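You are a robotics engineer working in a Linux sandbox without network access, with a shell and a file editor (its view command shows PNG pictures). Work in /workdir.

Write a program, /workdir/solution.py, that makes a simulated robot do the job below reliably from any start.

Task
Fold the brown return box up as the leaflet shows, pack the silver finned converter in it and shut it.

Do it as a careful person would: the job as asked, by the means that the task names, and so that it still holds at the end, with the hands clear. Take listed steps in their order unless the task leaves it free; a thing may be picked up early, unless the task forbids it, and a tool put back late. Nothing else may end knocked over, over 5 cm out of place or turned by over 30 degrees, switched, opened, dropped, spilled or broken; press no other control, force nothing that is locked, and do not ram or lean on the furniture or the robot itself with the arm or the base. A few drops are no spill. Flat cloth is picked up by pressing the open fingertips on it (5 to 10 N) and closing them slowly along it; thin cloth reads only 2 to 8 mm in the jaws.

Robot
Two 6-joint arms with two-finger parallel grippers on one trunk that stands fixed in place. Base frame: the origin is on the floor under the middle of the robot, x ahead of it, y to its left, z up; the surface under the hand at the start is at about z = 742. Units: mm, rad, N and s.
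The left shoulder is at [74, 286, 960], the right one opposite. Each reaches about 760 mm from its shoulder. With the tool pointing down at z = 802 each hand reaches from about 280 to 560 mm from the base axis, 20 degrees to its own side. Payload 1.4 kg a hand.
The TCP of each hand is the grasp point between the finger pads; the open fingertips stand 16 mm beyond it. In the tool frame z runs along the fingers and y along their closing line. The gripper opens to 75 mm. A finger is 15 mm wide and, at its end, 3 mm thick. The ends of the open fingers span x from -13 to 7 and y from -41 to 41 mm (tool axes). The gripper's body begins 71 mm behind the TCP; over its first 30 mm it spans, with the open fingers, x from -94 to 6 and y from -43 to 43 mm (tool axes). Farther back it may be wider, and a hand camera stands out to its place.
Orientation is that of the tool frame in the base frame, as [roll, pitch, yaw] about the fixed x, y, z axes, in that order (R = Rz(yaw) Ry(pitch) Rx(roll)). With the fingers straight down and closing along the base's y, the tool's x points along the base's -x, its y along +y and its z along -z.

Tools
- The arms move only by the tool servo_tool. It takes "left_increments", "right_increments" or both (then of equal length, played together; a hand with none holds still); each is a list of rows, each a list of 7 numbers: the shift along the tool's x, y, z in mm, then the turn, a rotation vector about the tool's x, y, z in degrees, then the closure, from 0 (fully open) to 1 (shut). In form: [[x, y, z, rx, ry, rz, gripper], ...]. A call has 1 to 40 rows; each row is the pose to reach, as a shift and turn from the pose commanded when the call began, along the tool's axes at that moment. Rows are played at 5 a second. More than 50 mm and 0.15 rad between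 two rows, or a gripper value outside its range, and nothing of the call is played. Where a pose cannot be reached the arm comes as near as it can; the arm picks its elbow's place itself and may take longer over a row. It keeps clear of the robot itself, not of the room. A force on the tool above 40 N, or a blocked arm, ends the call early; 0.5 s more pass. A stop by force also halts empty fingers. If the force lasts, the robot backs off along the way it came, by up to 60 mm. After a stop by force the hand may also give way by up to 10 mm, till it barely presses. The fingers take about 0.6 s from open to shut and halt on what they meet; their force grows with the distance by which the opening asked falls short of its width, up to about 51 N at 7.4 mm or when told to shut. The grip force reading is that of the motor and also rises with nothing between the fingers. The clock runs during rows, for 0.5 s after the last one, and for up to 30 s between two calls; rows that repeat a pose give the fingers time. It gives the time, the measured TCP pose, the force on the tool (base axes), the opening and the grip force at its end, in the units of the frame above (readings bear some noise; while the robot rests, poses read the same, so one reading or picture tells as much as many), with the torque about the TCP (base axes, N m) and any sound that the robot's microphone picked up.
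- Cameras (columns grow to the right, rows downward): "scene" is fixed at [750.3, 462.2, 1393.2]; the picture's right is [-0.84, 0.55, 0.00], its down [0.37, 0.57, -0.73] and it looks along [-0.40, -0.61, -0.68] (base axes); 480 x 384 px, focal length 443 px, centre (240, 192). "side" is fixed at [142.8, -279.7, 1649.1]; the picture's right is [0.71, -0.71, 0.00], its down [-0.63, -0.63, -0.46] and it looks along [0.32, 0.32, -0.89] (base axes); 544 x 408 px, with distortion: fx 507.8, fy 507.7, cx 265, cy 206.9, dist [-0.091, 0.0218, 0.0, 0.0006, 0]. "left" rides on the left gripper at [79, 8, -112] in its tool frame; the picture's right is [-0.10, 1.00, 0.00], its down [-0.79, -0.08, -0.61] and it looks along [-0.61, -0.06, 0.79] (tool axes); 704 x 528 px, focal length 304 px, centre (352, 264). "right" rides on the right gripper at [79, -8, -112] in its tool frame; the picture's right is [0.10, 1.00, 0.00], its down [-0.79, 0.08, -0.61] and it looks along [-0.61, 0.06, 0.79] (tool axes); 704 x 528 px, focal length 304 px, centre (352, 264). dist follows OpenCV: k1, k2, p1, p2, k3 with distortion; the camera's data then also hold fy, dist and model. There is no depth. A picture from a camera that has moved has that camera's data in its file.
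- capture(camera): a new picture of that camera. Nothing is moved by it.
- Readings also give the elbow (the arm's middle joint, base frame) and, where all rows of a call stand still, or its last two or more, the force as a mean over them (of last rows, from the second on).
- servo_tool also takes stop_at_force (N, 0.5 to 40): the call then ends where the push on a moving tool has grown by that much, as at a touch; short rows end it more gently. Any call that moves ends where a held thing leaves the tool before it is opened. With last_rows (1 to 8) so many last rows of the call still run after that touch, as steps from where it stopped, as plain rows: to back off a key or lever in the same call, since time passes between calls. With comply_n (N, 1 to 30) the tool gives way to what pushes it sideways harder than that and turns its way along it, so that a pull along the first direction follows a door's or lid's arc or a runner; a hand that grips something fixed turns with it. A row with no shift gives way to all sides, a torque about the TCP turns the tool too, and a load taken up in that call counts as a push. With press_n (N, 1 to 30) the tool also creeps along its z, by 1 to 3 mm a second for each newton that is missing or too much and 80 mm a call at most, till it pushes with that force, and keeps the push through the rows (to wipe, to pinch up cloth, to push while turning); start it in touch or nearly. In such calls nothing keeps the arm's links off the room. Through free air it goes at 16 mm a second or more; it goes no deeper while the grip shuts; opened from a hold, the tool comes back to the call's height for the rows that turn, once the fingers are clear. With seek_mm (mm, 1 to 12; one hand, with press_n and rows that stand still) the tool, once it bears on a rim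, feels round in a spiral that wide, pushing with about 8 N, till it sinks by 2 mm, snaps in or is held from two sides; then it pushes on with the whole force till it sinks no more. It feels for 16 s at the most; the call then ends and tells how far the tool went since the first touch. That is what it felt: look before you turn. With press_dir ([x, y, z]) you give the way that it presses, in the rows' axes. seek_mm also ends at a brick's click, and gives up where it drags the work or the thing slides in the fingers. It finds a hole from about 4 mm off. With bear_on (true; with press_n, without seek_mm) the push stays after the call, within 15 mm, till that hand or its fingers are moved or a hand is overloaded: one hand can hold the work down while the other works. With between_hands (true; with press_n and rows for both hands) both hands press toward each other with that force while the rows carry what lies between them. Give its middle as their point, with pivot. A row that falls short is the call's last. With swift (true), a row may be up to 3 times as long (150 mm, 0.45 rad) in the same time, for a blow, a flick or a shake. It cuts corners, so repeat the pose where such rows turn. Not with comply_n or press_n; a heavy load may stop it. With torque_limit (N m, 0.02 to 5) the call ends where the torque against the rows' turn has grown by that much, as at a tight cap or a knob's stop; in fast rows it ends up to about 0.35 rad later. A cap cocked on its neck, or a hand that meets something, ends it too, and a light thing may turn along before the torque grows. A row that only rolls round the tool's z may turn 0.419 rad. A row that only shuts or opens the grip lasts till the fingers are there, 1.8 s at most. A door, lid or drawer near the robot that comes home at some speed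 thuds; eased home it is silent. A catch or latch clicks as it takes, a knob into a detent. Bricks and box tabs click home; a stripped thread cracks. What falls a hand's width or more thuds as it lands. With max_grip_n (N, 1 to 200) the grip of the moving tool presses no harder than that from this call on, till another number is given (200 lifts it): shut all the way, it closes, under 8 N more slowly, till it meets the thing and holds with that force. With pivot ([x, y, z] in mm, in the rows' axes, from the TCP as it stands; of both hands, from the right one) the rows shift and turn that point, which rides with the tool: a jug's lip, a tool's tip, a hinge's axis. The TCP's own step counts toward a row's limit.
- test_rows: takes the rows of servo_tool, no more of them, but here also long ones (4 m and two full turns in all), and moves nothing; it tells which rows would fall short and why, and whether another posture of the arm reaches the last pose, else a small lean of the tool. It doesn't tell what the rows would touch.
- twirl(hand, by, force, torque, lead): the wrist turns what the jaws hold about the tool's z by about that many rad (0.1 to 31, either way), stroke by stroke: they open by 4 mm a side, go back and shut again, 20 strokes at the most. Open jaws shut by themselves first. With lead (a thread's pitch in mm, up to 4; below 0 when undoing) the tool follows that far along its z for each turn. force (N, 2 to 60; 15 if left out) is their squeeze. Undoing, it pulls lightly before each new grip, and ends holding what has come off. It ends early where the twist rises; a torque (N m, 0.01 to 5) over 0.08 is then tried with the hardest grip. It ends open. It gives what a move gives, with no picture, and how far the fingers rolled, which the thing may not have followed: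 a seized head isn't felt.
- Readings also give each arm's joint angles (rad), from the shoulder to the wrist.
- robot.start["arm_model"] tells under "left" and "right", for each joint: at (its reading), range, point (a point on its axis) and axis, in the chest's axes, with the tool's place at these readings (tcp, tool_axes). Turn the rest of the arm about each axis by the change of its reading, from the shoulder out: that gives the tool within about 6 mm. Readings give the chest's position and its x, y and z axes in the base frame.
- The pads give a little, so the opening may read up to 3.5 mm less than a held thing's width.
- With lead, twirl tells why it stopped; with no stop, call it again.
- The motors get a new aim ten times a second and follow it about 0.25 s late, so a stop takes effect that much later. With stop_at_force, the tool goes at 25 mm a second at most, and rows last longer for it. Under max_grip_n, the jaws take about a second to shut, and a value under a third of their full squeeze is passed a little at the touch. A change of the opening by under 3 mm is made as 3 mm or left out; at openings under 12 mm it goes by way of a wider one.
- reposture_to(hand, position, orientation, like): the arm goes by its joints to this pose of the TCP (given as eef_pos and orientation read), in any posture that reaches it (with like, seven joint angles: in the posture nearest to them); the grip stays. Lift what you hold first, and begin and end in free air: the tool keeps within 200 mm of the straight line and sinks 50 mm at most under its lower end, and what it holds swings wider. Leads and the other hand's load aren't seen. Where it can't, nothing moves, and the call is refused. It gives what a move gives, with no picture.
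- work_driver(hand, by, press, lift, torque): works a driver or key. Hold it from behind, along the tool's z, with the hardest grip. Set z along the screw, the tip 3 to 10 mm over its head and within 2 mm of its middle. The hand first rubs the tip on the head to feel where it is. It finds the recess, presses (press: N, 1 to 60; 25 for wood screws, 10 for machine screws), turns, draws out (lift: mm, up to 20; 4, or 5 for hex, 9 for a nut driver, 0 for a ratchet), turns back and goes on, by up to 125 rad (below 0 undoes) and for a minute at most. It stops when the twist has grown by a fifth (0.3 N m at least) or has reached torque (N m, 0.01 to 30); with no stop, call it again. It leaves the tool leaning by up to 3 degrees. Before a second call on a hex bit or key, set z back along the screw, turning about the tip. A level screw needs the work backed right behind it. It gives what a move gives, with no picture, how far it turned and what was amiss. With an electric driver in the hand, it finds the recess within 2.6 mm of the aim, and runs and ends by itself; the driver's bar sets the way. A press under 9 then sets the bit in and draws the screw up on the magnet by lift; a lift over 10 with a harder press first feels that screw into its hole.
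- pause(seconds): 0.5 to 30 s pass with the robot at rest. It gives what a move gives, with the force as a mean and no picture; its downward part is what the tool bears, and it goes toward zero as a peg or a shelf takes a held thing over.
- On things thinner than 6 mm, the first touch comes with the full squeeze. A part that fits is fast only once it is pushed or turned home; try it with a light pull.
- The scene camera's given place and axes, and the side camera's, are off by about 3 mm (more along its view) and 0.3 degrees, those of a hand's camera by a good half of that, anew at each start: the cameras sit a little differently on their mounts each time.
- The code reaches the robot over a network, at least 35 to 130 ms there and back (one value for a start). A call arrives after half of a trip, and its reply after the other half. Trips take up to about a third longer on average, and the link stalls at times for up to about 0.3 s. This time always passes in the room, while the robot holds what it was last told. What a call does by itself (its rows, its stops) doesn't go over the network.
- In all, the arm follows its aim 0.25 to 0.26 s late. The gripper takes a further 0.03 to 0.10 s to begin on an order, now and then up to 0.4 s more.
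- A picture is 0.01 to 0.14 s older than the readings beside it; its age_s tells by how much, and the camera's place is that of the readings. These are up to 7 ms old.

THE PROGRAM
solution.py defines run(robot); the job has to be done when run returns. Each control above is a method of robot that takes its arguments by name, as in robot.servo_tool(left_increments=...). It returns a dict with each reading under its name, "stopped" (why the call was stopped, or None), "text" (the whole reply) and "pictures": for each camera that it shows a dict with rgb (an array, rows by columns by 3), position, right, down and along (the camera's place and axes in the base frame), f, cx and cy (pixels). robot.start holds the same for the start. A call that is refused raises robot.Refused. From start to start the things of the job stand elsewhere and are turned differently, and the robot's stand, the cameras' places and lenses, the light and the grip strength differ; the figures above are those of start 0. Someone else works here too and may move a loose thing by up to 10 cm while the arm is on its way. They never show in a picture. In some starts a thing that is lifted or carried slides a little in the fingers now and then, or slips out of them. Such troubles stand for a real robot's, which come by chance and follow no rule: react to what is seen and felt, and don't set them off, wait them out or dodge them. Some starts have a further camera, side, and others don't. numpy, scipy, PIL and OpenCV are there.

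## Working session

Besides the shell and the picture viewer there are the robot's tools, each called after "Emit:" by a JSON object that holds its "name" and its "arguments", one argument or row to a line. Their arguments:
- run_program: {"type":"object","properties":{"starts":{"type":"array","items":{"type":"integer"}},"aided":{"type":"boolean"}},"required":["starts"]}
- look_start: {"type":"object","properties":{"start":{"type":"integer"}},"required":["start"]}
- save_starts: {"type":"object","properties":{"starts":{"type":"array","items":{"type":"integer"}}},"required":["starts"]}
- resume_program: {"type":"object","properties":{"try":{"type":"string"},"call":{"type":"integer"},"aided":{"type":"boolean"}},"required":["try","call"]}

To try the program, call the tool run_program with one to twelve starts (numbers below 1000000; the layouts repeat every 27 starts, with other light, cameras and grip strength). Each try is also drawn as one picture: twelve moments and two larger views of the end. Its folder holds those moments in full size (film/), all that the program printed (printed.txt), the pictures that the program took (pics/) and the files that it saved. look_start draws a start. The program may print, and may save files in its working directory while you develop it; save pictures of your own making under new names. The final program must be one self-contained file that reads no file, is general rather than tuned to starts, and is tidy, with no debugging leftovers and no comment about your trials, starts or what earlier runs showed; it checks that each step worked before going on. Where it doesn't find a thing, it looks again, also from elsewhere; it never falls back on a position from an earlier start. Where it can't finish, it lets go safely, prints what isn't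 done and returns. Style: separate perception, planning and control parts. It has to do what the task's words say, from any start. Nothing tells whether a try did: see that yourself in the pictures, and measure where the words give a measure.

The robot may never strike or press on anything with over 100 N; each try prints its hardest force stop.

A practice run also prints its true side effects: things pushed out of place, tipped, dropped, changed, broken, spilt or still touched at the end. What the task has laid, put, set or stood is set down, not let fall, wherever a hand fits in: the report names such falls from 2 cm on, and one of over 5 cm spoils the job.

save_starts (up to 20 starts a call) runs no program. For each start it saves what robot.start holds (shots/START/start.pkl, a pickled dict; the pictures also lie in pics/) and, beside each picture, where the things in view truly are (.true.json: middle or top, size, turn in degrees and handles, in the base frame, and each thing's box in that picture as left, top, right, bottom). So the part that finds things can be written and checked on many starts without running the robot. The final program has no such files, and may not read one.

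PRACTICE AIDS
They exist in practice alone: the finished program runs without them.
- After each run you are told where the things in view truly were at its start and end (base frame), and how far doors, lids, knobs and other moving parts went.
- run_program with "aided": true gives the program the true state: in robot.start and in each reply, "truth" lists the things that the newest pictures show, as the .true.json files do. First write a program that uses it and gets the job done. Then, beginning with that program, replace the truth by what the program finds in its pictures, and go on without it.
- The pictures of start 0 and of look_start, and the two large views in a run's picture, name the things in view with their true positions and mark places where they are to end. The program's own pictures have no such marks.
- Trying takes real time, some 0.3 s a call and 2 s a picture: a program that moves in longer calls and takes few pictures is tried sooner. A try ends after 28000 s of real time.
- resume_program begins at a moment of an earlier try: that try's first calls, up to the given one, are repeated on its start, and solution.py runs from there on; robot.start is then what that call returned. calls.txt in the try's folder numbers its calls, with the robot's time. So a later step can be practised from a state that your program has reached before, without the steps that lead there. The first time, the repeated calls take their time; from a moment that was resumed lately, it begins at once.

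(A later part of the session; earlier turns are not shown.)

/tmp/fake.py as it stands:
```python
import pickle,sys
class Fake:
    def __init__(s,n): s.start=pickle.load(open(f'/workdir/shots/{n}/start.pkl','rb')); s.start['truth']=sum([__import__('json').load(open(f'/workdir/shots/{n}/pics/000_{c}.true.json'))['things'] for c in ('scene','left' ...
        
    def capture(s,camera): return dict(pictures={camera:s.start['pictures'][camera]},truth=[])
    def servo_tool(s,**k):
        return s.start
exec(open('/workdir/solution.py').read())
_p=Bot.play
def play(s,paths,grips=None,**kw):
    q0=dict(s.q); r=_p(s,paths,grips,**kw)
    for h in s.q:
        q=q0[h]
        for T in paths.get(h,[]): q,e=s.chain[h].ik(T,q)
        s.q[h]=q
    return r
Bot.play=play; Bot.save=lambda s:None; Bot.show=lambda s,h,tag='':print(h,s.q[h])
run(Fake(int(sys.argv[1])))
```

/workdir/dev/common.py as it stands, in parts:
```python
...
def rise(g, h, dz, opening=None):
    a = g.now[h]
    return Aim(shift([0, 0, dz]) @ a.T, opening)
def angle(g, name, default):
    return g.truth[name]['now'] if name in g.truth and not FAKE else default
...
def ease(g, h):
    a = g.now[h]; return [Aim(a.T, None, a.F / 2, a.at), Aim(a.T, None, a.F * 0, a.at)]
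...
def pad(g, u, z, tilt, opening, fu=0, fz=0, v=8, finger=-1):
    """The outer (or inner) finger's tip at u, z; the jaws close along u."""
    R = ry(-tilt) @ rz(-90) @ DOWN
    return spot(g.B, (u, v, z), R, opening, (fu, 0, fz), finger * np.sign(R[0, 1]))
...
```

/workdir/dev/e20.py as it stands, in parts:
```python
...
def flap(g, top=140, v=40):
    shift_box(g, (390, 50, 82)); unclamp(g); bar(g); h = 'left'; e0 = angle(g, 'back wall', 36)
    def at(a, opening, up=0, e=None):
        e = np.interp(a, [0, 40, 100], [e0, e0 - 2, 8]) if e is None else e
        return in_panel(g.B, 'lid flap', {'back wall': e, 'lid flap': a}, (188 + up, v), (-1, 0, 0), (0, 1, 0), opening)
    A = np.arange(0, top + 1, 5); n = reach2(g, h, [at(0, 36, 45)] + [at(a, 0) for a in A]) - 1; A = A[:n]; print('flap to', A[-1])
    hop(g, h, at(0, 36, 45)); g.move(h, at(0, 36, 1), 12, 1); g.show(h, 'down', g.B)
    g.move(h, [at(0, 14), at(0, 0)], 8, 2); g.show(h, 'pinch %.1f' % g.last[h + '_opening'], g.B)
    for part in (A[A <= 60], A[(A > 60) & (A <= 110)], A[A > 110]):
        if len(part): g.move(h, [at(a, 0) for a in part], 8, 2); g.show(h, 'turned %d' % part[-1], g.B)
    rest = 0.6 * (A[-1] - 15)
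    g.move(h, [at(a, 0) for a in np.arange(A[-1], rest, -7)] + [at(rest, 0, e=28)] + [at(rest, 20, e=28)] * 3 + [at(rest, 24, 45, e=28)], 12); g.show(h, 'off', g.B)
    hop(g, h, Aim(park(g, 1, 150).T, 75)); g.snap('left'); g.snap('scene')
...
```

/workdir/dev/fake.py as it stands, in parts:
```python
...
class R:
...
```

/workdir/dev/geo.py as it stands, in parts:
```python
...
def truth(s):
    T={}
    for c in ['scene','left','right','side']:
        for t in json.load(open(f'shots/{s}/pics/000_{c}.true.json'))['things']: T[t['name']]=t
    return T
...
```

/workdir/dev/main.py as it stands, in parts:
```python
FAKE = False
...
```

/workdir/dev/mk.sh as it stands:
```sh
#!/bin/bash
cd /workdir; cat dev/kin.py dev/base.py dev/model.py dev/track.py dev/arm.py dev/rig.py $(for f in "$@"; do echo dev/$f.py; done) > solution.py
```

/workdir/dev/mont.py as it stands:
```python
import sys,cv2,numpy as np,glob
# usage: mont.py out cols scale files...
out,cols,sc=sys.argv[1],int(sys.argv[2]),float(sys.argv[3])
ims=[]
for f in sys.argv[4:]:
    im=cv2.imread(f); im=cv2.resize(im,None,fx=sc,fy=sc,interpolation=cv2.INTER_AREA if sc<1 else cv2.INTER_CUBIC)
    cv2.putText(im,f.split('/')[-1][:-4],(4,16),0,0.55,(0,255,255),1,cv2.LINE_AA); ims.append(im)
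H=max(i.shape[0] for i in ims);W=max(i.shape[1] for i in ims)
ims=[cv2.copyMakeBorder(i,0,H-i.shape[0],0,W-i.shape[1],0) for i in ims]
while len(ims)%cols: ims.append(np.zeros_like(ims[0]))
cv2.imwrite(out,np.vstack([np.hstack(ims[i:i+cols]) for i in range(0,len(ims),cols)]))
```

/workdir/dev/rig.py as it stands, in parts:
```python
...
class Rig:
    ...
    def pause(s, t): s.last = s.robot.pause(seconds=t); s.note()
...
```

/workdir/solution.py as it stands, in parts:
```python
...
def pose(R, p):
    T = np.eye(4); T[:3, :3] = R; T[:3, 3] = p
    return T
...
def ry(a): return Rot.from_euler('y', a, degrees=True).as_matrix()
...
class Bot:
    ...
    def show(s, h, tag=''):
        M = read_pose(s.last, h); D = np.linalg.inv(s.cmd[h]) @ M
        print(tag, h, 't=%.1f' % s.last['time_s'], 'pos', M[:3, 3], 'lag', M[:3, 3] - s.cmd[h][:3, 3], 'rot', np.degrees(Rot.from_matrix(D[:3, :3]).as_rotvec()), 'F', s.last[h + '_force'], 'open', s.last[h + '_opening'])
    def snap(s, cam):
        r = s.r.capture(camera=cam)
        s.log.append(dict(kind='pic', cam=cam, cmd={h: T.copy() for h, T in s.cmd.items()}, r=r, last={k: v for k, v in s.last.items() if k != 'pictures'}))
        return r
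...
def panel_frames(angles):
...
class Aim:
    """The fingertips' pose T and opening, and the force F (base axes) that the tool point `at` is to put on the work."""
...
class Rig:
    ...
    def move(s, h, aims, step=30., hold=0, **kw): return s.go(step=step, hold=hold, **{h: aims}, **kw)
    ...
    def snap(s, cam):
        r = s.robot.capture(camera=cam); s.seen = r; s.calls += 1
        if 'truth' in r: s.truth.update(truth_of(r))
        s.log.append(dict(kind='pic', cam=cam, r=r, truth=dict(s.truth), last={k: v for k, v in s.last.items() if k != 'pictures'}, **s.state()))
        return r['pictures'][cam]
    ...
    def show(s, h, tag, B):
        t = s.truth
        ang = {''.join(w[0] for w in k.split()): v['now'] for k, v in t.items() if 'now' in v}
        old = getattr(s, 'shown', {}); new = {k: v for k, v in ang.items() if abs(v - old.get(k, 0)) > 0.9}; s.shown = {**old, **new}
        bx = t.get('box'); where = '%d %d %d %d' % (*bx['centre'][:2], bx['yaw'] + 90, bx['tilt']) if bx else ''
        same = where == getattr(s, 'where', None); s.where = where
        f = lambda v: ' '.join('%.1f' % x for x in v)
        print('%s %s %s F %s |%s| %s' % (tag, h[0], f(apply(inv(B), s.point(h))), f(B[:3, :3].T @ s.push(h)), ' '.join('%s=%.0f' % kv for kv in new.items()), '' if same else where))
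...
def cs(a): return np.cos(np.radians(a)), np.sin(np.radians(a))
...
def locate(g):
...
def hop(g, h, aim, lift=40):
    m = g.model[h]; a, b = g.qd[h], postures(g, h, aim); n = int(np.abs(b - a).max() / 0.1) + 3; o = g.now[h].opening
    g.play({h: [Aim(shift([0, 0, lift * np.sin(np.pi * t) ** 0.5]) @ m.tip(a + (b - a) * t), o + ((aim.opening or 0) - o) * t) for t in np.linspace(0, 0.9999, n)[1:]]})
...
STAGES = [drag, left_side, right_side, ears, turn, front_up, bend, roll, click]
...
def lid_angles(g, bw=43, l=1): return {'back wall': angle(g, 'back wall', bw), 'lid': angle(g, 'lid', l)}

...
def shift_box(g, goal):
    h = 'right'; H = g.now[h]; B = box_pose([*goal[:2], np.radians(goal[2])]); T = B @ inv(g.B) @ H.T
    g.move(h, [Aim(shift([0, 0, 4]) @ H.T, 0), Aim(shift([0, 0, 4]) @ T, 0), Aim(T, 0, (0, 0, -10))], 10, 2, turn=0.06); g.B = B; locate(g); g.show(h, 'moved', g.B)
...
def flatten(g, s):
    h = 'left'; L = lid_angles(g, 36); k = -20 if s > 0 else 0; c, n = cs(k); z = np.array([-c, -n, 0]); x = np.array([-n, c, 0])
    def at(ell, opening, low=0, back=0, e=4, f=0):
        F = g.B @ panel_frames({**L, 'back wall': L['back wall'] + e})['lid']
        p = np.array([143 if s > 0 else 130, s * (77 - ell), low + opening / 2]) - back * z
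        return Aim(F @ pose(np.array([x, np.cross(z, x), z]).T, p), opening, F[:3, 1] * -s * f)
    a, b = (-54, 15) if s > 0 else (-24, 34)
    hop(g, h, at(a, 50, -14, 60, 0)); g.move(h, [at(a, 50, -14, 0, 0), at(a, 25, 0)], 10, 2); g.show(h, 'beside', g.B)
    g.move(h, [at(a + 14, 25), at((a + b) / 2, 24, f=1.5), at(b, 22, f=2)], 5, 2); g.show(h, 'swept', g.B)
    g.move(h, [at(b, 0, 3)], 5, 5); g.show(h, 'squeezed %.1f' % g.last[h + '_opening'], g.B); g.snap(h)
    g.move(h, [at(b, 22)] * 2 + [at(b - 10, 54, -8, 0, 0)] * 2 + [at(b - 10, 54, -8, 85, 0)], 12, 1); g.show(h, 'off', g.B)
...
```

Emit:
{"name": "resume_program", "arguments": {
  "try": "056_start1",
  "call": 157,
  "aided": true
}}

```text
start 1: the program ran to its end; ended at 582 s after 86 calls; force stops 0; side effects: pk box lid is still touched; picture: runs/060_start1/film.png
truly, at the start (base frame, mm): brown return box middle [386.0, 92.0, 741.0], turned -77.0 degrees; silver finned converter middle [328.0, -132.0, 752.0], turned 17.0 degrees; brown return box inside top [387.0, 93.0, 743.0], turned -77.0 degrees; brown return box left side middle [364.0, 191.0, 741.0], turned to 0.0 degrees (shut 90.0, open 0.0); brown return box left front ear middle [296.0, 175.0, 741.0], turned to -0.0 degrees (shut 90.0, open 0.0); brown return box right front ear middle [340.0, -21.0, 741.0], turned to -0.0 degrees (shut 90.0, open 0.0); brown return box left back ear middle [430.0, 205.0, 741.0], turned to 0.0 degrees (shut 90.0, open 0.0); brown return box front wall middle [319.0, 77.0, 741.0], turned to -0.0 degrees (shut 90.0, open 0.0); brown return box wall top middle [297.0, 73.0, 741.0], turned to -0.0 degrees (shut 90.0, open 0.0); brown return box back wall middle [452.0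, 107.0, 741.0], turned to 0.0 degrees (shut 90.0, open 0.0); brown return box inner wall middle [276.0, 68.0, 741.0], turned to 0.0 degrees (shut 90.0, open 0.0); brown return box right side middle [408.0, -6.0, 741.0], turned to 0.0 degrees (shut 90.0, open 0.0); brown return box left lid wing middle [497.0, 209.0, 741.0], turned to 0.0 degrees (shut 90.0, open 0.0); brown return box lid middle [514.0, 121.0, 741.0], turned to 0.0 degrees (shut 90.0, open 0.0); burnt fan middle [279.0, -280.0, 754.0], turned -96.0 degrees; tray middle [410.0, -260.0, 754.0], turned -90.0 degrees
truly, at the end (base frame, mm): brown return box middle [397.0, -25.0, 741.0], turned 3.0 degrees; silver finned converter middle [397.0, -28.0, 755.0], turned -2.0 degrees; brown return box inside top [397.0, -23.0, 743.0], turned 3.0 degrees; brown return box lid flap middle [395.0, 19.0, 867.0], turned to 72.9 degrees (shut 90.0, open 0.0); brown return box lid middle [394.0, 37.0, 820.0], turned to 28.4 degrees (shut 90.0, open 0.0); brown return box wall top middle [399.0, -71.0, 779.0], turned to 94.4 degrees (shut 90.0, open 0.0); brown return box front wall middle [399.0, -74.0, 761.0], turned to 89.2 degrees (shut 90.0, open 0.0); brown return box inner wall middle [399.0, -67.0, 760.0], turned to 84.5 degrees (shut 90.0, open 0.0); brown return box left lid wing middle [315.0, 20.0, 821.0], turned to 80.0 degrees (shut 90.0, open 0.0); brown return box left front ear middle [341.0, -73.0, 760.0], turned to 89.5 degrees (shut 90.0, open 0.0); brown return box back wall middle [394.0, 32.0, 759.0], turned to 65.9 degrees (shut 90.0, open 0.0); brown return box right lid wing middle [475.0, 27.0, 821.0], turned to 77.0 degrees (shut 90.0, open 0.0); brown return box left back ear middle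 [335.0, 19.0, 760.0], turned to 87.8 degrees (shut 90.0, open 0.0); brown return box left side middle [315.0, -29.0, 761.0], turned to 89.5 degrees (shut 90.0, open 0.0); brown return box right back ear middle [455.0, 25.0, 760.0], turned to 87.4 degrees (shut 90.0, open 0.0); brown return box right side middle [479.0, -21.0, 761.0], turned to 89.5 degrees (shut 90.0, open 0.0)
truly, parts that move: brown return box left side turns from 90 (shut) to 0 (open) degrees: 0 at the start, 0 to 89.7 on the way, 89.5 at the end; brown return box left front ear turns from 90 (shut) to 0 (open) degrees: -0 at the start, -0 to 90.1 on the way, 89.5 at the end; brown return box right front ear turns from 90 (shut) to 0 (open) degrees: -0 at the start, -0 to -0 on the way, -0 at the end; brown return box left back ear turns from 90 (shut) to 0 (open) degrees: 0 at the start, 0 to 94.5 on the way, 87.8 at the end; brown return box front wall turns from 90 (shut) to 0 (open) degrees: -0 at the start, -0 to 90.7 on the way, 89.2 at the end; brown return box wall top turns from 90 (shut) to 0 (open) degrees: -0 at the start, -0 to 94.5 on the way, 94.4 at the end; brown return box back wall turns from 90 (shut) to 0 (open) degrees: 0 at the start, 0 to 91 on the way, 65.9 at the end; brown return box inner wall turns from 90 (shut) to 0 (open) degrees: 0 at the start, 0 to 86.6 on the way, 84.5 at the end
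3.8 -30.0 51.2 F -1.7 0.2 -0.9 || 474 -7 115 0
squeezed 2.2 l 113.4 -32.4 52.7 F -0.6 -1.8 -0.7 |bw=33| 
off l 183.0 -53.3 100.8 F 0.3 0.2 0.3 || 
== squeeze call 170 t=457
moved r -44.3 0.1 11.7 F 0.2 1.0 -9.1 || 401 45 82 0
bar r -36.5 -5.3 38.5 F 1.4 -0.8 -24.1 |iw=85| 400 44 82 0
flap to 140
down l 170.1 38.0 78.8 F -2.3 -0.3 -1.7 || 
pinch 2.0 l 168.0 39.8 75.7 F -1.2 -0.1 -0.7 || 
turned 60 l 164.3 38.4 70.1 F 0.5 0.2 -2.8 |bw=24 l=2 lf=56| 
turned 110 l 166.5 39.1 32.2 F 0.4 -0.1 0.3 |bw=7 l=1 lf=109| 
turned 140 l 160.5 39.0 28.8 F 0.7 -0.1 -0.1 |bw=8 lf=138| 
off l 148.6 41.9 114.0 F -0.4 -0.3 1.8 |bw=25 l=-1 lf=73| 
== flap call 185 t=495
down r 2.3 -0.5 6.8 F -0.2 -0.1 -1.5 || 
grip 49.6 55 r 1.3 -0.2 5.7 F -0.1 -0.1 -1.1 || 
lifted 49.6 r -1.9 -1.0 6.6 F 0.2 -0.1 3.1 || 
[327.0, -133.0, 753.0]
lifted 49.6 r -1.7 -1.0 24.8 F 0.1 -0.1 3.3 || 
[327.0, -133.0, 771.0]
lifted 49.6 r -0.3 0.1 48.7 F 0.0 -0.1 3.9 || 
[328.0, -131.0, 795.0]
over k2 o50 r 0.7 0.9 49.2 F 0.1 0.2 2.0 || 
set r -0.6 0.5 9.0 F 0.6 0.2 -3.7 || 
{'name': 'silver finned converter', 'centre': [399.0, 43.0, 755.0], 'size': [102.0, 50.0, 24.0], 'yaw': -8.0, 'tilt': 1, 'foot_top_z': [743.0, 768.0]}
off r -0.6 1.7 73.9 F -0.2 0.3 3.4 || 
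{'name': 'silver finned converter', 'centre': [400.0, 43.0, 755.0], 'size': [102.0, 50.0, 24.0], 'yaw': -8.0, 'tilt': 0, 'foot_top_z': [743.0, 767.0]}
== pack call 199 t=520
bar r -33.6 -7.8 40.6 F -1.3 -0.1 -18.8 || 
under l 157.4 10.6 15.9 F -2.1 -1.9 -1.5 || 
up l 52.8 11.9 98.7 F -1.2 0.3 -0.1 |lbe=89 rbe=89 bw=86 l=6| 
over l 13.1 11.2 82.3 F -3.0 -0.3 -2.8 |bw=91 l=41| 
== over call 208 t=539
ready r -81.0 -2.7 53.5 F 0.3 0.2 -1.0 |l=42| 400 42 83 0
lid k2 o0 l 3.4 10.2 78.4 F -3.0 -0.8 -5.3 |l=46| 400 36 84 0
lid k2 o0 l -3.2 7.6 78.2 F -4.9 -1.6 -11.8 |lbe=90 rbe=90 llw=83| 401 29 84 0
near k1 o0 r -62.0 -1.0 49.2 F 0.3 0.1 -0.9 || 
flap k2 o0 r -50.0 -1.5 44.0 F 2.2 0.8 0.2 |lf=86| 
flap k2 o0 r -33.7 1.9 45.3 F 1.6 0.3 2.0 |llw=81 lf=114| 
lid k2 o0 l -4.1 7.1 78.6 F -9.0 -2.4 -17.1 || 
lid k2 o0 l -8.4 5.1 78.9 F -9.2 -2.4 -18.3 |lbe=92 lf=119| 403 24 84 0
== tuck call 233 t=563
away r -98.5 -2.0 87.9 F -0.8 0.2 1.1 |lbe=94 llw=80 lf=73| 
lid k1 o0 l -13.3 2.4 63.5 F -2.6 -0.2 -15.7 |lbe=90| 402 3 86 0
lid k1 o0 l -10.3 2.2 61.0 F -5.0 -0.8 -20.2 || 
pressed l -4.3 3.0 55.0 F -3.5 0.1 -17.4 || 
off l -5.5 11.9 100.5 F -0.5 -0.3 -0.6 |lbe=88 bw=66 l=28| 397 -25 93 0
later l -5.6 11.6 100.7 F -0.4 -0.3 -0.5 |rbe=87| 
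== shut call 243 t=582
```

```bash
cd /workdir; head -12 runs/060_start1/printed.txt; ls runs/060_start1/pics | head -12
```

```text
beside l 119.5 131.5 64.4 F -2.1 1.0 0.5 |ls=90 rs=90 lfe=90 rfe=90 lbe=88 rbe=84 llw=84 rlw=84 fw=90 bw=34 wt=94 iw=86| 446 -13 118 0
swept l 124.5 86.0 67.1 F -2.2 -6.2 1.7 || 477 -6 112 0
squeezed 33.3 l 126.5 85.5 62.9 F -0.8 -4.9 2.5 |bw=31 lf=2| 477 -6 112 1
off l 180.2 44.6 115.9 F 0.4 -0.3 0.6 |lf=1| 475 -7 115 0
beside l 111.5 -100.8 57.9 F -2.0 -0.2 -1.4 |rlw=78| 
swept l 113.8 -30.0 51.2 F -1.7 0.2 -0.9 || 474 -7 115 0
squeezed 2.2 l 113.4 -32.4 52.7 F -0.6 -1.8 -0.7 |bw=33| 
off l 183.0 -53.3 100.8 F 0.3 0.2 0.3 || 
== squeeze call 170 t=457
moved r -44.3 0.1 11.7 F 0.2 1.0 -9.1 || 401 45 82 0
bar r -36.5 -5.3 38.5 F 1.4 -0.8 -24.1 |iw=85| 400 44 82 0
flap to 140
205_left.json
205_left.png
210_left.json
210_left.png
217_left.json
217_left.png
234_left.json
234_left.png
235_scene.json
235_scene.png
249_right.json
249_right.png
```

```bash
cd /workdir; P=runs/060_start1/pics; python3 dev/mont.py v/m.png 2 1 $P/210_left.png $P/217_left.png
```

```text
(no output)
```

View /workdir/v/m.png

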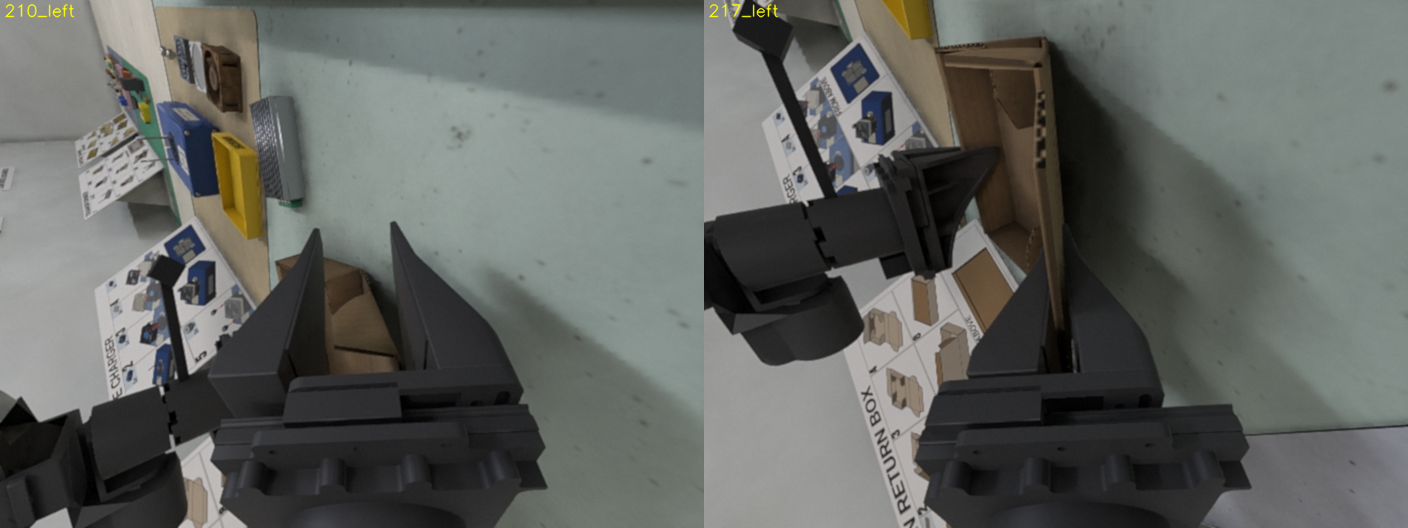

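```bash
cd /workdir; cat > dev/e21.py <<'EOF'
START, FROM = 1, ('056_start1', 'wings')
def flatten(g, s):
    h = 'left'; L = lid_angles(g, 36); k = 0 if s > 0 else 15; c, n = cs(k); z = np.array([-c, -n, 0]); x = np.array([-n, c, 0])
    def at(ell, opening, low=0, back=0, f=0, dip=5):
        F = g.B @ panel_frames(L)['lid']; R = ry(-dip) @ np.array([x, np.cross(z, x), z]).T
        p = np.array([137, s * (77 - ell), low + opening / 2]) - back * R[:, 2]
        return Aim(F @ pose(R, p), opening, F[:3, 1] * -s * f)
    a, b = (-38, 16) if s > 0 else (-28, 30)
    hop(g, h, at(a, 60, -26, 75)); g.move(h, [at(a, 60, -26), at(a, 28, -8)], 10, 2); g.show(h, 'beside', g.B)
    g.move(h, [at(a + 20, 28, -7), at(a + 32, 24, -2, f=1.5)], 5, 1); g.show(h, 'sweep', g.B)
    g.move(h, [at(b, 21, 1, f=2.5)], 5, 2); g.show(h, 'swept', g.B)
    g.move(h, [at(b, 0, 5, dip=0)], 5, 5); g.show(h, 'squeezed %.1f' % g.last[h + '_opening'], g.B); g.snap(h)
    g.move(h, [at(b, 22)] * 2 + [at(b - 10, 60, -14)] * 2 + [at(b - 10, 60, -14, 85)], 12, 1); g.show(h, 'off', g.B); locate(g)
def squeeze(g):
    shift_box(g, (390, 50, 82)); H = g.now['right']; g.move('right', Aim(H.T, 0, (0, 0, -20)), 5, 1); locate(g)
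    flatten(g, 1); flatten(g, -1)
STAGES.insert(STAGES.index(flap), squeeze)
EOF
sed -i 's/    shift_box(g, (390, 50, 82)); unclamp(g); bar(g); h/    unclamp(g); bar(g); h/' dev/e20.py
dev/mk.sh cal common e19 e20 e21 main; time python3 dev/fake.py 1 2>&1 | sed -n '/== wings/,$p' | grep -E '!!|Error|=='; python3 -c "
exec(open('/workdir/solution.py').read()); print(ry(-5)@np.array([-1,0,0.]))"
```

```text
== wings call 169 t=436
== squeeze call 185 t=469
== flap call 199 t=500
== pack call 213 t=524
== over call 222 t=542
== tuck call 243 t=561
== shut call 253 t=574
[-1.    0.   -0.09]
real	0m23.269s
user	0m23.109s
sys	0m0.171s
```

```bash
cd /workdir; cat >> dev/e21.py <<'EOF'
def gate(g): assert FAKE or min(angle(g, 'left lid wing', 0), angle(g, 'right lid wing', 0)) > 86
STAGES.insert(STAGES.index(flap), gate)
EOF
dev/mk.sh cal common e19 e20 e21 main
```

```text
(no output)
```

Emit:
{"name": "resume_program", "arguments": {
  "try": "056_start1",
  "call": 157,
  "aided": true
}}

```text
start 1: the program ran to its end; ended at 578 s after 84 calls; force stops 0; side effects: none; picture: runs/061_start1/film.png
truly, at the start (base frame, mm): brown return box middle [386.0, 92.0, 741.0], turned -77.0 degrees; silver finned converter middle [328.0, -132.0, 752.0], turned 17.0 degrees; brown return box inside top [387.0, 93.0, 743.0], turned -77.0 degrees; brown return box left side middle [364.0, 191.0, 741.0], turned to 0.0 degrees (shut 90.0, open 0.0); brown return box left front ear middle [296.0, 175.0, 741.0], turned to -0.0 degrees (shut 90.0, open 0.0); brown return box right front ear middle [340.0, -21.0, 741.0], turned to -0.0 degrees (shut 90.0, open 0.0); brown return box left back ear middle [430.0, 205.0, 741.0], turned to 0.0 degrees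 (shut 90.0, open 0.0); brown return box front wall middle [319.0, 77.0, 741.0], turned to -0.0 degrees (shut 90.0, open 0.0); brown return box wall top middle [297.0, 73.0, 741.0], turned to -0.0 degrees (shut 90.0, open 0.0); brown return box back wall middle [452.0, 107.0, 741.0], turned to 0.0 degrees (shut 90.0, open 0.0); brown return box inner wall middle [276.0, 68.0, 741.0], turned to 0.0 degrees (shut 90.0, open 0.0); brown return box right side middle [408.0, -6.0, 741.0], turned to 0.0 degrees (shut 90.0, open 0.0); brown return box left lid wing middle [497.0, 209.0, 741.0], turned to 0.0 degrees (shut 90.0, open 0.0); brown return box lid middle [514.0, 121.0, 741.0], turned to 0.0 degrees (shut 90.0, open 0.0); burnt fan middle [279.0, -280.0, 754.0], turned -96.0 degrees; tray middle [410.0, -260.0, 754.0], turned -90.0 degrees
truly, at the end (base frame, mm): brown return box middle [397.0, 44.0, 741.0], turned -8.0 degrees; silver finned converter middle [397.0, 42.0, 755.0], turned -9.0 degrees; brown return box inside top [397.0, 45.0, 743.0], turned -8.0 degrees; brown return box lid middle [398.0, 51.0, 776.0], turned to 96.9 degrees (shut 90.0, open 0.0); brown return box wall top middle [390.0, -2.0, 779.0], turned to 94.7 degrees (shut 90.0, open 0.0); brown return box front wall middle [389.0, -5.0, 761.0], turned to 89.2 degrees (shut 90.0, open 0.0); brown return box back wall middle [404.0, 93.0, 761.0], turned to 87.0 degrees (shut 90.0, open 0.0); brown return box lid flap middle [391.0, 6.0, 759.0], turned to 82.3 degrees (shut 90.0, open 0.0); brown return box inner wall middle [390.0, 2.0, 760.0], turned to 84.2 degrees (shut 90.0, open 0.0); brown return box left lid wing middle [322.0, 61.0, 763.0], turned to 93.3 degrees (shut 90.0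, open 0.0); brown return box left back ear middle [344.0, 98.0, 760.0], turned to 89.3 degrees (shut 90.0, open 0.0); brown return box left front ear middle [332.0, 7.0, 760.0], turned to 89.5 degrees (shut 90.0, open 0.0); brown return box left side middle [316.0, 56.0, 761.0], turned to 90.0 degrees (shut 90.0, open 0.0); brown return box right lid wing middle [473.0, 38.0, 763.0], turned to 93.4 degrees (shut 90.0, open 0.0); brown return box right side middle [477.0, 32.0, 761.0], turned to 90.0 degrees (shut 90.0, open 0.0); tray middle [410.0, -260.0, 754.0], turned -90.0 degrees
truly, parts that move: brown return box left side turns from 90 (shut) to 0 (open) degrees: 0 at the start, 0 to 90 on the way, 90 at the end; brown return box left front ear turns from 90 (shut) to 0 (open) degrees: -0 at the start, -0 to 90.3 on the way, 89.5 at the end; brown return box right front ear turns from 90 (shut) to 0 (open) degrees: -0 at the start, -0 to 90.3 on the way, 89.5 at the end; brown return box left back ear turns from 90 (shut) to 0 (open) degrees: 0 at the start, 0 to 90.1 on the way, 89.3 at the end; brown return box front wall turns from 90 (shut) to 0 (open) degrees: -0 at the start, -0 to 90 on the way, 89.2 at the end; brown return box wall top turns from 90 (shut) to 0 (open) degrees: -0 at the start, -0 to 94.8 on the way, 94.7 at the end; brown return box back wall turns from 90 (shut) to 0 (open) degrees: 0 at the start, 0 to 90.7 on the way, 87 at the end; brown return box inner wall turns from 90 (shut) to 0 (open) degrees: 0 at the start, 0 to 86.5 on the way, 84.2 at the end
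 F -1.1 -0.5 -1.1 || 
sweep l 115.5 -73.1 59.4 F 0.1 1.7 -0.1 |rlw=129| 
swept l 112.6 -41.0 58.3 F 0.3 1.7 -0.1 |rlw=142 bw=37| 
squeezed 5.6 l 117.9 -39.0 52.3 F -0.3 -1.3 1.1 |rlw=172 l=-3| 397 45 81 0
off l 172.7 -31.9 113.3 F 1.1 0.5 1.6 |rlw=94 bw=35 l=-2| 
== squeeze call 173 t=464
== gate call 173 t=464
bar r -36.7 -8.0 40.9 F 1.1 -0.2 -23.3 |iw=84| 398 45 81 0
flap to 140
down l 166.8 39.5 79.6 F -1.3 -0.1 -0.7 || 
pinch 2.0 l 165.7 39.5 78.1 F -0.9 0.1 -0.4 |bw=34| 
turned 60 l 162.1 38.1 73.5 F 0.9 0.2 -3.2 |bw=25 l=3 lf=54| 
turned 110 l 165.4 39.1 33.3 F 0.8 -0.0 -0.6 |bw=8 l=1 lf=108| 
turned 140 l 161.3 38.8 27.0 F 0.3 -0.1 0.3 |lf=138| 
off l 148.6 43.7 112.6 F -0.6 -0.5 3.7 |bw=23 l=-1 lf=73| 
== flap call 187 t=496
down r 1.9 -0.3 5.9 F -0.1 -0.1 -1.6 || 397 45 81 0
grip 49.6 56 r 1.6 -0.5 5.9 F -0.1 0.0 -1.7 || 
lifted 49.6 r -0.9 -1.6 6.1 F 0.1 0.0 3.3 || 
[327.0, -133.0, 752.0]
lifted 49.6 r -3.3 -2.2 24.3 F 0.2 0.1 4.0 || 
[325.0, -134.0, 771.0]
lifted 49.6 r -1.0 -1.6 49.2 F 0.1 0.0 3.6 || 
[327.0, -133.0, 796.0]
over k1 o50 r 1.2 0.0 51.8 F 0.5 0.0 0.1 || 
set r -0.5 -1.0 9.0 F 0.6 0.2 -4.1 || 
{'name': 'silver finned converter', 'centre': [398.0, 44.0, 755.0], 'size': [102.0, 50.0, 24.0], 'yaw': -9.0, 'tilt': 1, 'foot_top_z': [743.0, 768.0]}
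off r -0.8 0.9 70.3 F -0.1 -0.1 2.6 || 
{'name': 'silver finned converter', 'centre': [398.0, 44.0, 755.0], 'size': [102.0, 50.0, 24.0], 'yaw': -9.0, 'tilt': 0, 'foot_top_z': [743.0, 767.0]}
== pack call 200 t=521
bar r -35.7 -7.9 41.2 F 0.2 -0.1 -19.1 || 
under l 156.1 10.1 17.3 F -1.2 -1.1 -1.1 || 
up l 51.7 11.4 99.4 F -1.0 0.3 0.1 |lbe=89 rbe=89 bw=87 l=6| 
over l 11.8 9.8 83.5 F -2.6 -0.2 -2.8 |bw=91 l=41| 
== over call 209 t=540
ready r -80.8 -0.8 53.6 F 0.1 0.1 -0.4 || 
lid k2 o0 l 3.9 10.0 75.8 F -1.2 -0.0 -2.8 |l=52| 397 44 81 0
lid k0 o0 l 1.5 9.3 67.3 F -1.3 -0.1 -3.4 |l=61| 
near k0 o0 r -62.8 -1.1 50.4 F -0.0 0.1 -0.4 || 
flap k2 o0 r -45.8 -1.4 46.0 F 1.1 0.2 -0.7 |lf=85| 
flap k2 o0 r -36.5 -1.2 42.1 F 1.7 0.6 1.5 |lf=103| 
lid k2 o0 l -0.9 9.2 63.3 F -6.0 -1.3 -8.2 |l=65 lf=100| 
lid k2 o0 l -4.1 10.6 48.4 F 0.1 1.2 -1.6 |bw=86 l=87 lf=90| 397 44 82 0
== tuck call 231 t=561
away r -99.5 0.4 87.5 F -1.1 0.1 1.6 || 
lid k1 o0 l -5.0 11.1 46.0 F 0.1 1.1 -1.9 |l=89 lf=89| 
lid k1 o0 l -4.1 12.4 38.2 F -0.7 0.5 -4.2 |bw=87 l=97 lf=82| 
pressed l -1.7 10.8 37.3 F -1.0 -0.2 -10.6 || 
off l -6.5 10.4 99.1 F 0.4 0.1 0.4 || 
later l -6.5 10.1 99.3 F 0.3 0.0 0.3 || 
== shut call 241 t=578
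```

```bash
cd /workdir; head -9 runs/061_start1/printed.txt; grep -n NOTE runs/061_start1/printed.txt; P=runs/061_start1/pics; python3 dev/mont.py v/m.png 3 0.75 $(ls $P/*.png | tail -6)
```

```text
moved r -44.6 0.4 12.5 F 0.4 0.3 -10.1 |ls=90 rs=90 lfe=90 rfe=90 lbe=88 rbe=84 llw=84 rlw=84 fw=90 bw=36 wt=94 iw=86 lf=-1| 395 43 83 0
beside l 119.8 115.2 57.5 F -1.5 0.1 -1.1 || 
sweep l 117.0 80.5 60.3 F -1.0 -1.1 -0.8 |llw=129 lf=1| 395 43 82 0
swept l 115.3 56.8 63.0 F -0.7 -1.9 -0.8 |llw=145 bw=38| 396 44 82 0
squeezed 6.2 l 119.7 54.5 58.4 F -0.3 1.1 0.3 |llw=172| 
off l 173.7 72.3 120.5 F 0.6 -0.3 0.4 |llw=94 bw=36| 
beside l 119.6 -106.0 61.5 F -1.1 -0.5 -1.1 || 
sweep l 115.5 -73.1 59.4 F 0.1 1.7 -0.1 |rlw=129| 
swept l 112.6 -41.0 58.3 F 0.3 1.7 -0.1 |rlw=142 bw=37| 
```

View /workdir/v/m.png

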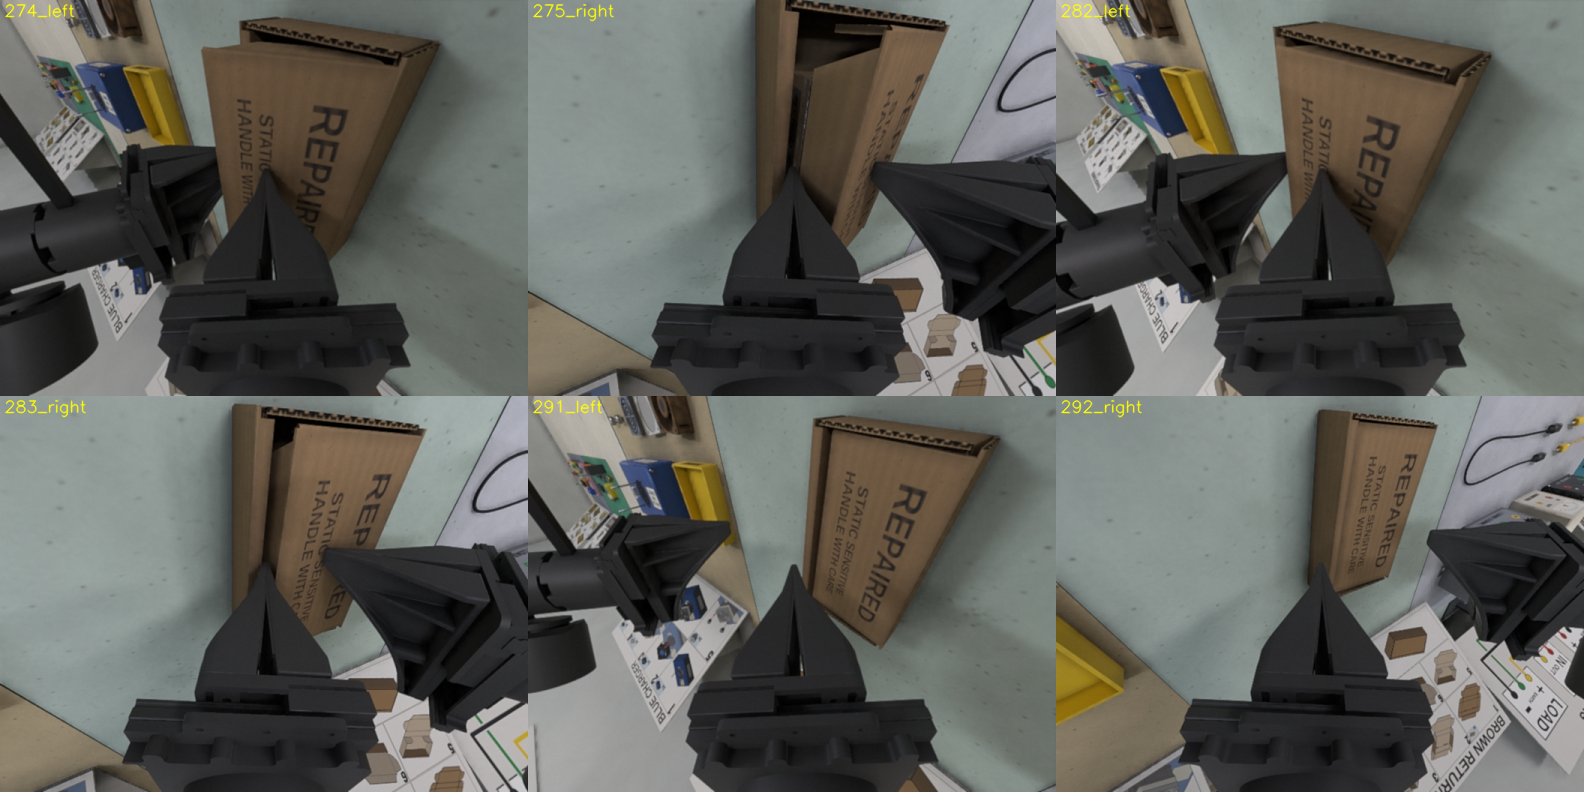

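```bash
cd /workdir; cat > dev/e22.py <<'EOF'
START, FROM = 1, ('061_start1', 'tuck')
def shut(g):
    L, R = 'left', 'right'; g.bias[R] *= 0; g.bias[L] *= 0
    g.move(R, [pad(g, -60, 60, 30, 0, 0, 0, 0, 0), pad(g, -100, 90, 35, 0, 0, 0, 0, 0)], 8, 1); g.show(R, 'away', g.B)
    g.move(L, [rise(g, L, 15), rise(g, L, 70)], 5, 1); g.show(L, 'off', g.B); g.pause(3); g.show(L, 'later', g.B)
    at = lambda z, f=0: pad(g, -32, z, 72, 0, 0, -f, -10, 0)
    g.move(R, [at(85), at(60)], hold=1); g.move(R, [at(41), at(41, 6), at(41, 10)], 4, 2); g.show(R, 'bar', g.B)
    g.move(R, ease(g, R) + [rise(g, R, 60)], 5, 1); g.show(R, 'off', g.B); g.pause(20); g.show(L, 'later', g.B)
STAGES[-1] = shut
EOF
dev/mk.sh cal common e19 e20 e21 e22 main
```

```text
(no output)
```

Emit:
{"name": "resume_program", "arguments": {
  "try": "061_start1",
  "call": 231,
  "aided": true
}}

```text
start 1: the program ran to its end; ended at 599 s after 7 calls; force stops 0; side effects: none; picture: runs/062_start1/film.png
truly, at the start (base frame, mm): brown return box middle [386.0, 92.0, 741.0], turned -77.0 degrees; silver finned converter middle [328.0, -132.0, 752.0], turned 17.0 degrees; brown return box inside top [387.0, 93.0, 743.0], turned -77.0 degrees; brown return box left side middle [364.0, 191.0, 741.0], turned to 0.0 degrees (shut 90.0, open 0.0); brown return box left front ear middle [296.0, 175.0, 741.0], turned to -0.0 degrees (shut 90.0, open 0.0); brown return box right front ear middle [340.0, -21.0, 741.0], turned to -0.0 degrees (shut 90.0, open 0.0); brown return box left back ear middle [430.0, 205.0, 741.0], turned to 0.0 degrees (shut 90.0, open 0.0); brown return box front wall middle [319.0, 77.0, 741.0], turned to -0.0 degrees (shut 90.0, open 0.0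); brown return box wall top middle [297.0, 73.0, 741.0], turned to -0.0 degrees (shut 90.0, open 0.0); brown return box back wall middle [452.0, 107.0, 741.0], turned to 0.0 degrees (shut 90.0, open 0.0); brown return box inner wall middle [276.0, 68.0, 741.0], turned to 0.0 degrees (shut 90.0, open 0.0); brown return box right side middle [408.0, -6.0, 741.0], turned to 0.0 degrees (shut 90.0, open 0.0); brown return box left lid wing middle [497.0, 209.0, 741.0], turned to 0.0 degrees (shut 90.0, open 0.0); brown return box lid middle [514.0, 121.0, 741.0], turned to 0.0 degrees (shut 90.0, open 0.0); burnt fan middle [279.0, -280.0, 754.0], turned -96.0 degrees; tray middle [410.0, -260.0, 754.0], turned -90.0 degrees
truly, at the end (base frame, mm): brown return box middle [396.0, 43.0, 741.0], turned -8.0 degrees; silver finned converter middle [397.0, 41.0, 755.0], turned -8.0 degrees; brown return box inside top [396.0, 44.0, 743.0], turned -8.0 degrees; brown return box lid flap middle [402.0, 83.0, 859.0], turned to 73.2 degrees (shut 90.0, open 0.0); brown return box wall top middle [390.0, -3.0, 779.0], turned to 94.8 degrees (shut 90.0, open 0.0); brown return box front wall middle [389.0, -6.0, 761.0], turned to 89.2 degrees (shut 90.0, open 0.0); brown return box inner wall middle [390.0, 1.0, 760.0], turned to 84.2 degrees (shut 90.0, open 0.0); brown return box lid middle [405.0, 106.0, 815.0], turned to 49.0 degrees (shut 90.0, open 0.0); brown return box left lid wing middle [328.0, 103.0, 814.0], turned to 93.7 degrees (shut 90.0, open 0.0); brown return box left front ear middle [332.0, 5.0, 760.0], turned to 89.5 degrees (shut 90.0, open 0.0); brown return box right lid wing middle [479.0, 82.0, 814.0], turned to 93.9 degrees (shut 90.0, open 0.0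); brown return box right side middle [477.0, 31.0, 761.0], turned to 89.7 degrees (shut 90.0, open 0.0); brown return box left back ear middle [343.0, 97.0, 760.0], turned to 87.8 degrees (shut 90.0, open 0.0); brown return box back wall middle [405.0, 103.0, 756.0], turned to 52.0 degrees (shut 90.0, open 0.0); brown return box left side middle [315.0, 54.0, 761.0], turned to 89.7 degrees (shut 90.0, open 0.0); brown return box right back ear middle [462.0, 81.0, 760.0], turned to 86.2 degrees (shut 90.0, open 0.0)
truly, parts that move: brown return box left side turns from 90 (shut) to 0 (open) degrees: 0 at the start, 0 to 89.7 on the way, 89.7 at the end; brown return box left front ear turns from 90 (shut) to 0 (open) degrees: -0 at the start, -0 to 90.3 on the way, 89.5 at the end; brown return box right front ear turns from 90 (shut) to 0 (open) degrees: -0 at the start, -0 to -0 on the way, -0 at the end; brown return box left back ear turns from 90 (shut) to 0 (open) degrees: 0 at the start, 0 to 90.1 on the way, 87.8 at the end; brown return box front wall turns from 90 (shut) to 0 (open) degrees: -0 at the start, -0 to 90 on the way, 89.2 at the end; brown return box wall top turns from 90 (shut) to 0 (open) degrees: -0 at the start, -0 to 94.8 on the way, 94.8 at the end; brown return box back wall turns from 90 (shut) to 0 (open) degrees: 0 at the start, 0 to 90.7 on the way, 52 at the end; brown return box inner wall turns from 90 (shut) to 0 (open) degrees: 0 at the start, 0 to 86.5 on the way, 84.2 at the end
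away r -98.9 -0.4 87.6 F -0.9 0.1 1.4 |ls=90 rs=90 lfe=90 rfe=90 lbe=89 rbe=89 llw=94 rlw=94 fw=89 bw=86 wt=95 iw=84 l=87 lf=90| 397 44 82 0
off l -6.5 14.3 121.3 F 0.4 0.1 0.7 |lbe=88 rbe=86 bw=52 l=49 lf=73| 396 43 82 0
later l -6.6 14.2 121.5 F 0.4 0.1 0.7 || 
bar r -33.4 -10.9 40.6 F 0.8 0.1 -9.0 || 
off r -32.2 -11.1 99.0 F -0.2 0.3 -0.3 || 
later l -7.0 13.7 122.7 F 0.3 0.1 0.4 || 
== shut call 238 t=599
```

```bash
cd /workdir; ls runs | tail -2
cat > dev/e22.py <<'EOF'
START, FROM = 1, ('061_start1', 'tuck')
def shut(g):
    L, R = 'left', 'right'; g.bias[R] *= 0
    g.move(R, [pad(g, -60, 60, 30, 0, 0, 0, 0, 0), pad(g, -100, 90, 35, 0, 0, 0, 0, 0)], 8, 1); g.show(R, 'away', g.B)
    at = lambda z, f=0: pad(g, -31, z, 72, 0, 0, -f, -10, 0)
    g.move(R, [at(75), at(58)], hold=1); g.move(R, [at(41), at(41, 5), at(41, 8)], 4, 2); g.show(R, 'bar', g.B)
    g.bias[L] *= 0; g.move(L, [rise(g, L, 15), rise(g, L, 70)], 5, 1); g.show(L, 'left off', g.B)
    print({k: v['now'] for k, v in g.truth.items() if k in ('lid', 'back wall', 'lid flap')})
    for dz in (0, 4, 8, 14, 50):
        g.move(R, at(41 + dz), 3, 3); g.show(R, 'up %d' % dz, g.B)
    g.pause(20); g.show(L, 'later', g.B)
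STAGES[-1] = shut
EOF
dev/mk.sh cal common e19 e20 e21 e22 main
```

```text
061_start1
062_start1
```

Emit:
{"name": "resume_program", "arguments": {
  "try": "061_start1",
  "call": 231,
  "aided": true
}}

```text
start 1: the program ran to its end; ended at 602 s after 10 calls; force stops 0; side effects: none; picture: runs/063_start1/film.png
truly, at the start (base frame, mm): brown return box middle [386.0, 92.0, 741.0], turned -77.0 degrees; silver finned converter middle [328.0, -132.0, 752.0], turned 17.0 degrees; brown return box inside top [387.0, 93.0, 743.0], turned -77.0 degrees; brown return box left side middle [364.0, 191.0, 741.0], turned to 0.0 degrees (shut 90.0, open 0.0); brown return box left front ear middle [296.0, 175.0, 741.0], turned to -0.0 degrees (shut 90.0, open 0.0); brown return box right front ear middle [340.0, -21.0, 741.0], turned to -0.0 degrees (shut 90.0, open 0.0); brown return box left back ear middle [430.0, 205.0, 741.0], turned to 0.0 degrees (shut 90.0, open 0.0); brown return box front wall middle [319.0, 77.0, 741.0], turned to -0.0 degrees (shut 90.0, open 0.0); brown return box wall top middle [297.0, 73.0, 741.0], turned to -0.0 degrees (shut 90.0, open 0.0); brown return box back wall middle [452.0, 107.0, 741.0], turned to 0.0 degrees (shut 90.0, open 0.0); brown return box inner wall middle [276.0, 68.0, 741.0], turned to 0.0 degrees (shut 90.0, open 0.0); brown return box right side middle [408.0, -6.0, 741.0], turned to 0.0 degrees (shut 90.0, open 0.0); brown return box left lid wing middle [497.0, 209.0, 741.0], turned to 0.0 degrees (shut 90.0, open 0.0); brown return box lid middle [514.0, 121.0, 741.0], turned to 0.0 degrees (shut 90.0, open 0.0); burnt fan middle [279.0, -280.0, 754.0], turned -96.0 degrees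; tray middle [410.0, -260.0, 754.0], turned -90.0 degrees
truly, at the end (base frame, mm): brown return box middle [397.0, 44.0, 741.0], turned -8.0 degrees; brown return box inside top [397.0, 45.0, 743.0], turned -8.0 degrees; brown return box wall top middle [390.0, -2.0, 779.0], turned to 94.7 degrees (shut 90.0, open 0.0); brown return box lid flap middle [391.0, 6.0, 763.0], turned to 84.9 degrees (shut 90.0, open 0.0); brown return box front wall middle [389.0, -5.0, 761.0], turned to 89.2 degrees (shut 90.0, open 0.0); brown return box inner wall middle [390.0, 2.0, 760.0], turned to 84.2 degrees (shut 90.0, open 0.0); brown return box lid middle [398.0, 51.0, 779.0], turned to 94.2 degrees (shut 90.0, open 0.0); brown return box left front ear middle [332.0, 7.0, 760.0], turned to 89.5 degrees (shut 90.0, open 0.0); brown return box right side middle [477.0, 32.0, 761.0], turned to 89.7 degrees (shut 90.0, open 0.0); brown return box back wall middle [404.0, 93.0, 761.0], turned to 86.8 degrees (shut 90.0, open 0.0); brown return box left lid wing middle [322.0, 60.0, 765.0], turned to 93.5 degrees (shut 90.0, open 0.0); brown return box left side middle [316.0, 56.0, 761.0], turned to 89.7 degrees (shut 90.0, open 0.0); brown return box left back ear middle [344.0, 98.0, 760.0], turned to 89.2 degrees (shut 90.0, open 0.0); tray middle [410.0, -260.0, 754.0], turned -90.0 degrees; burnt fan middle [279.0, -280.0, 754.0], turned -96.0 degrees; black test lead middle [394.0, 373.0, 744.0]
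truly, parts that move: brown return box left side turns from 90 (shut) to 0 (open) degrees: 0 at the start, 0 to 89.7 on the way, 89.7 at the end; brown return box left front ear turns from 90 (shut) to 0 (open) degrees: -0 at the start, -0 to 89.5 on the way, 89.5 at the end; brown return box right front ear turns from 90 (shut) to 0 (open) degrees: -0 at the start, -0 to -0 on the way, -0 at the end; brown return box left back ear turns from 90 (shut) to 0 (open) degrees: 0 at the start, 0 to 89.3 on the way, 89.2 at the end; brown return box front wall turns from 90 (shut) to 0 (open) degrees: -0 at the start, -0 to 89.3 on the way, 89.2 at the end; brown return box wall top turns from 90 (shut) to 0 (open) degrees: -0 at the start, -0 to 94.8 on the way, 94.7 at the end; brown return box back wall turns from 90 (shut) to 0 (open) degrees: 0 at the start, 0 to 87.3 on the way, 86.8 at the end; brown return box inner wall turns from 90 (shut) to 0 (open) degrees: 0 at the start, 0 to 84.2 on the way, 84.2 at the end
away r -99.8 0.3 87.2 F -1.1 0.1 1.5 |ls=90 rs=90 lfe=90 rfe=90 lbe=89 rbe=90 llw=94 rlw=94 fw=89 bw=86 wt=95 iw=84 l=87 lf=90| 397 44 82 0
bar r -32.3 -13.2 40.3 F 0.8 0.3 -7.2 |bw=87 l=94 lf=85| 
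left off l -7.3 14.0 122.1 F 0.4 -0.0 0.6 || 
{'back wall': 87.3, 'lid': 94.0, 'lid flap': 85.3}
up 0 r -31.6 -11.4 40.8 F 0.6 -0.0 0.5 || 
up 4 r -30.9 -11.2 41.0 F -0.2 -0.0 0.7 || 
up 8 r -31.1 -10.7 47.4 F -0.0 -0.0 0.5 || 
up 14 r -31.5 -11.2 53.0 F 0.3 0.0 0.5 || 
up 50 r -30.8 -11.7 87.3 F 0.0 -0.0 0.6 || 
later l -7.2 13.2 123.2 F 0.2 0.1 0.4 || 
== shut call 241 t=602
```

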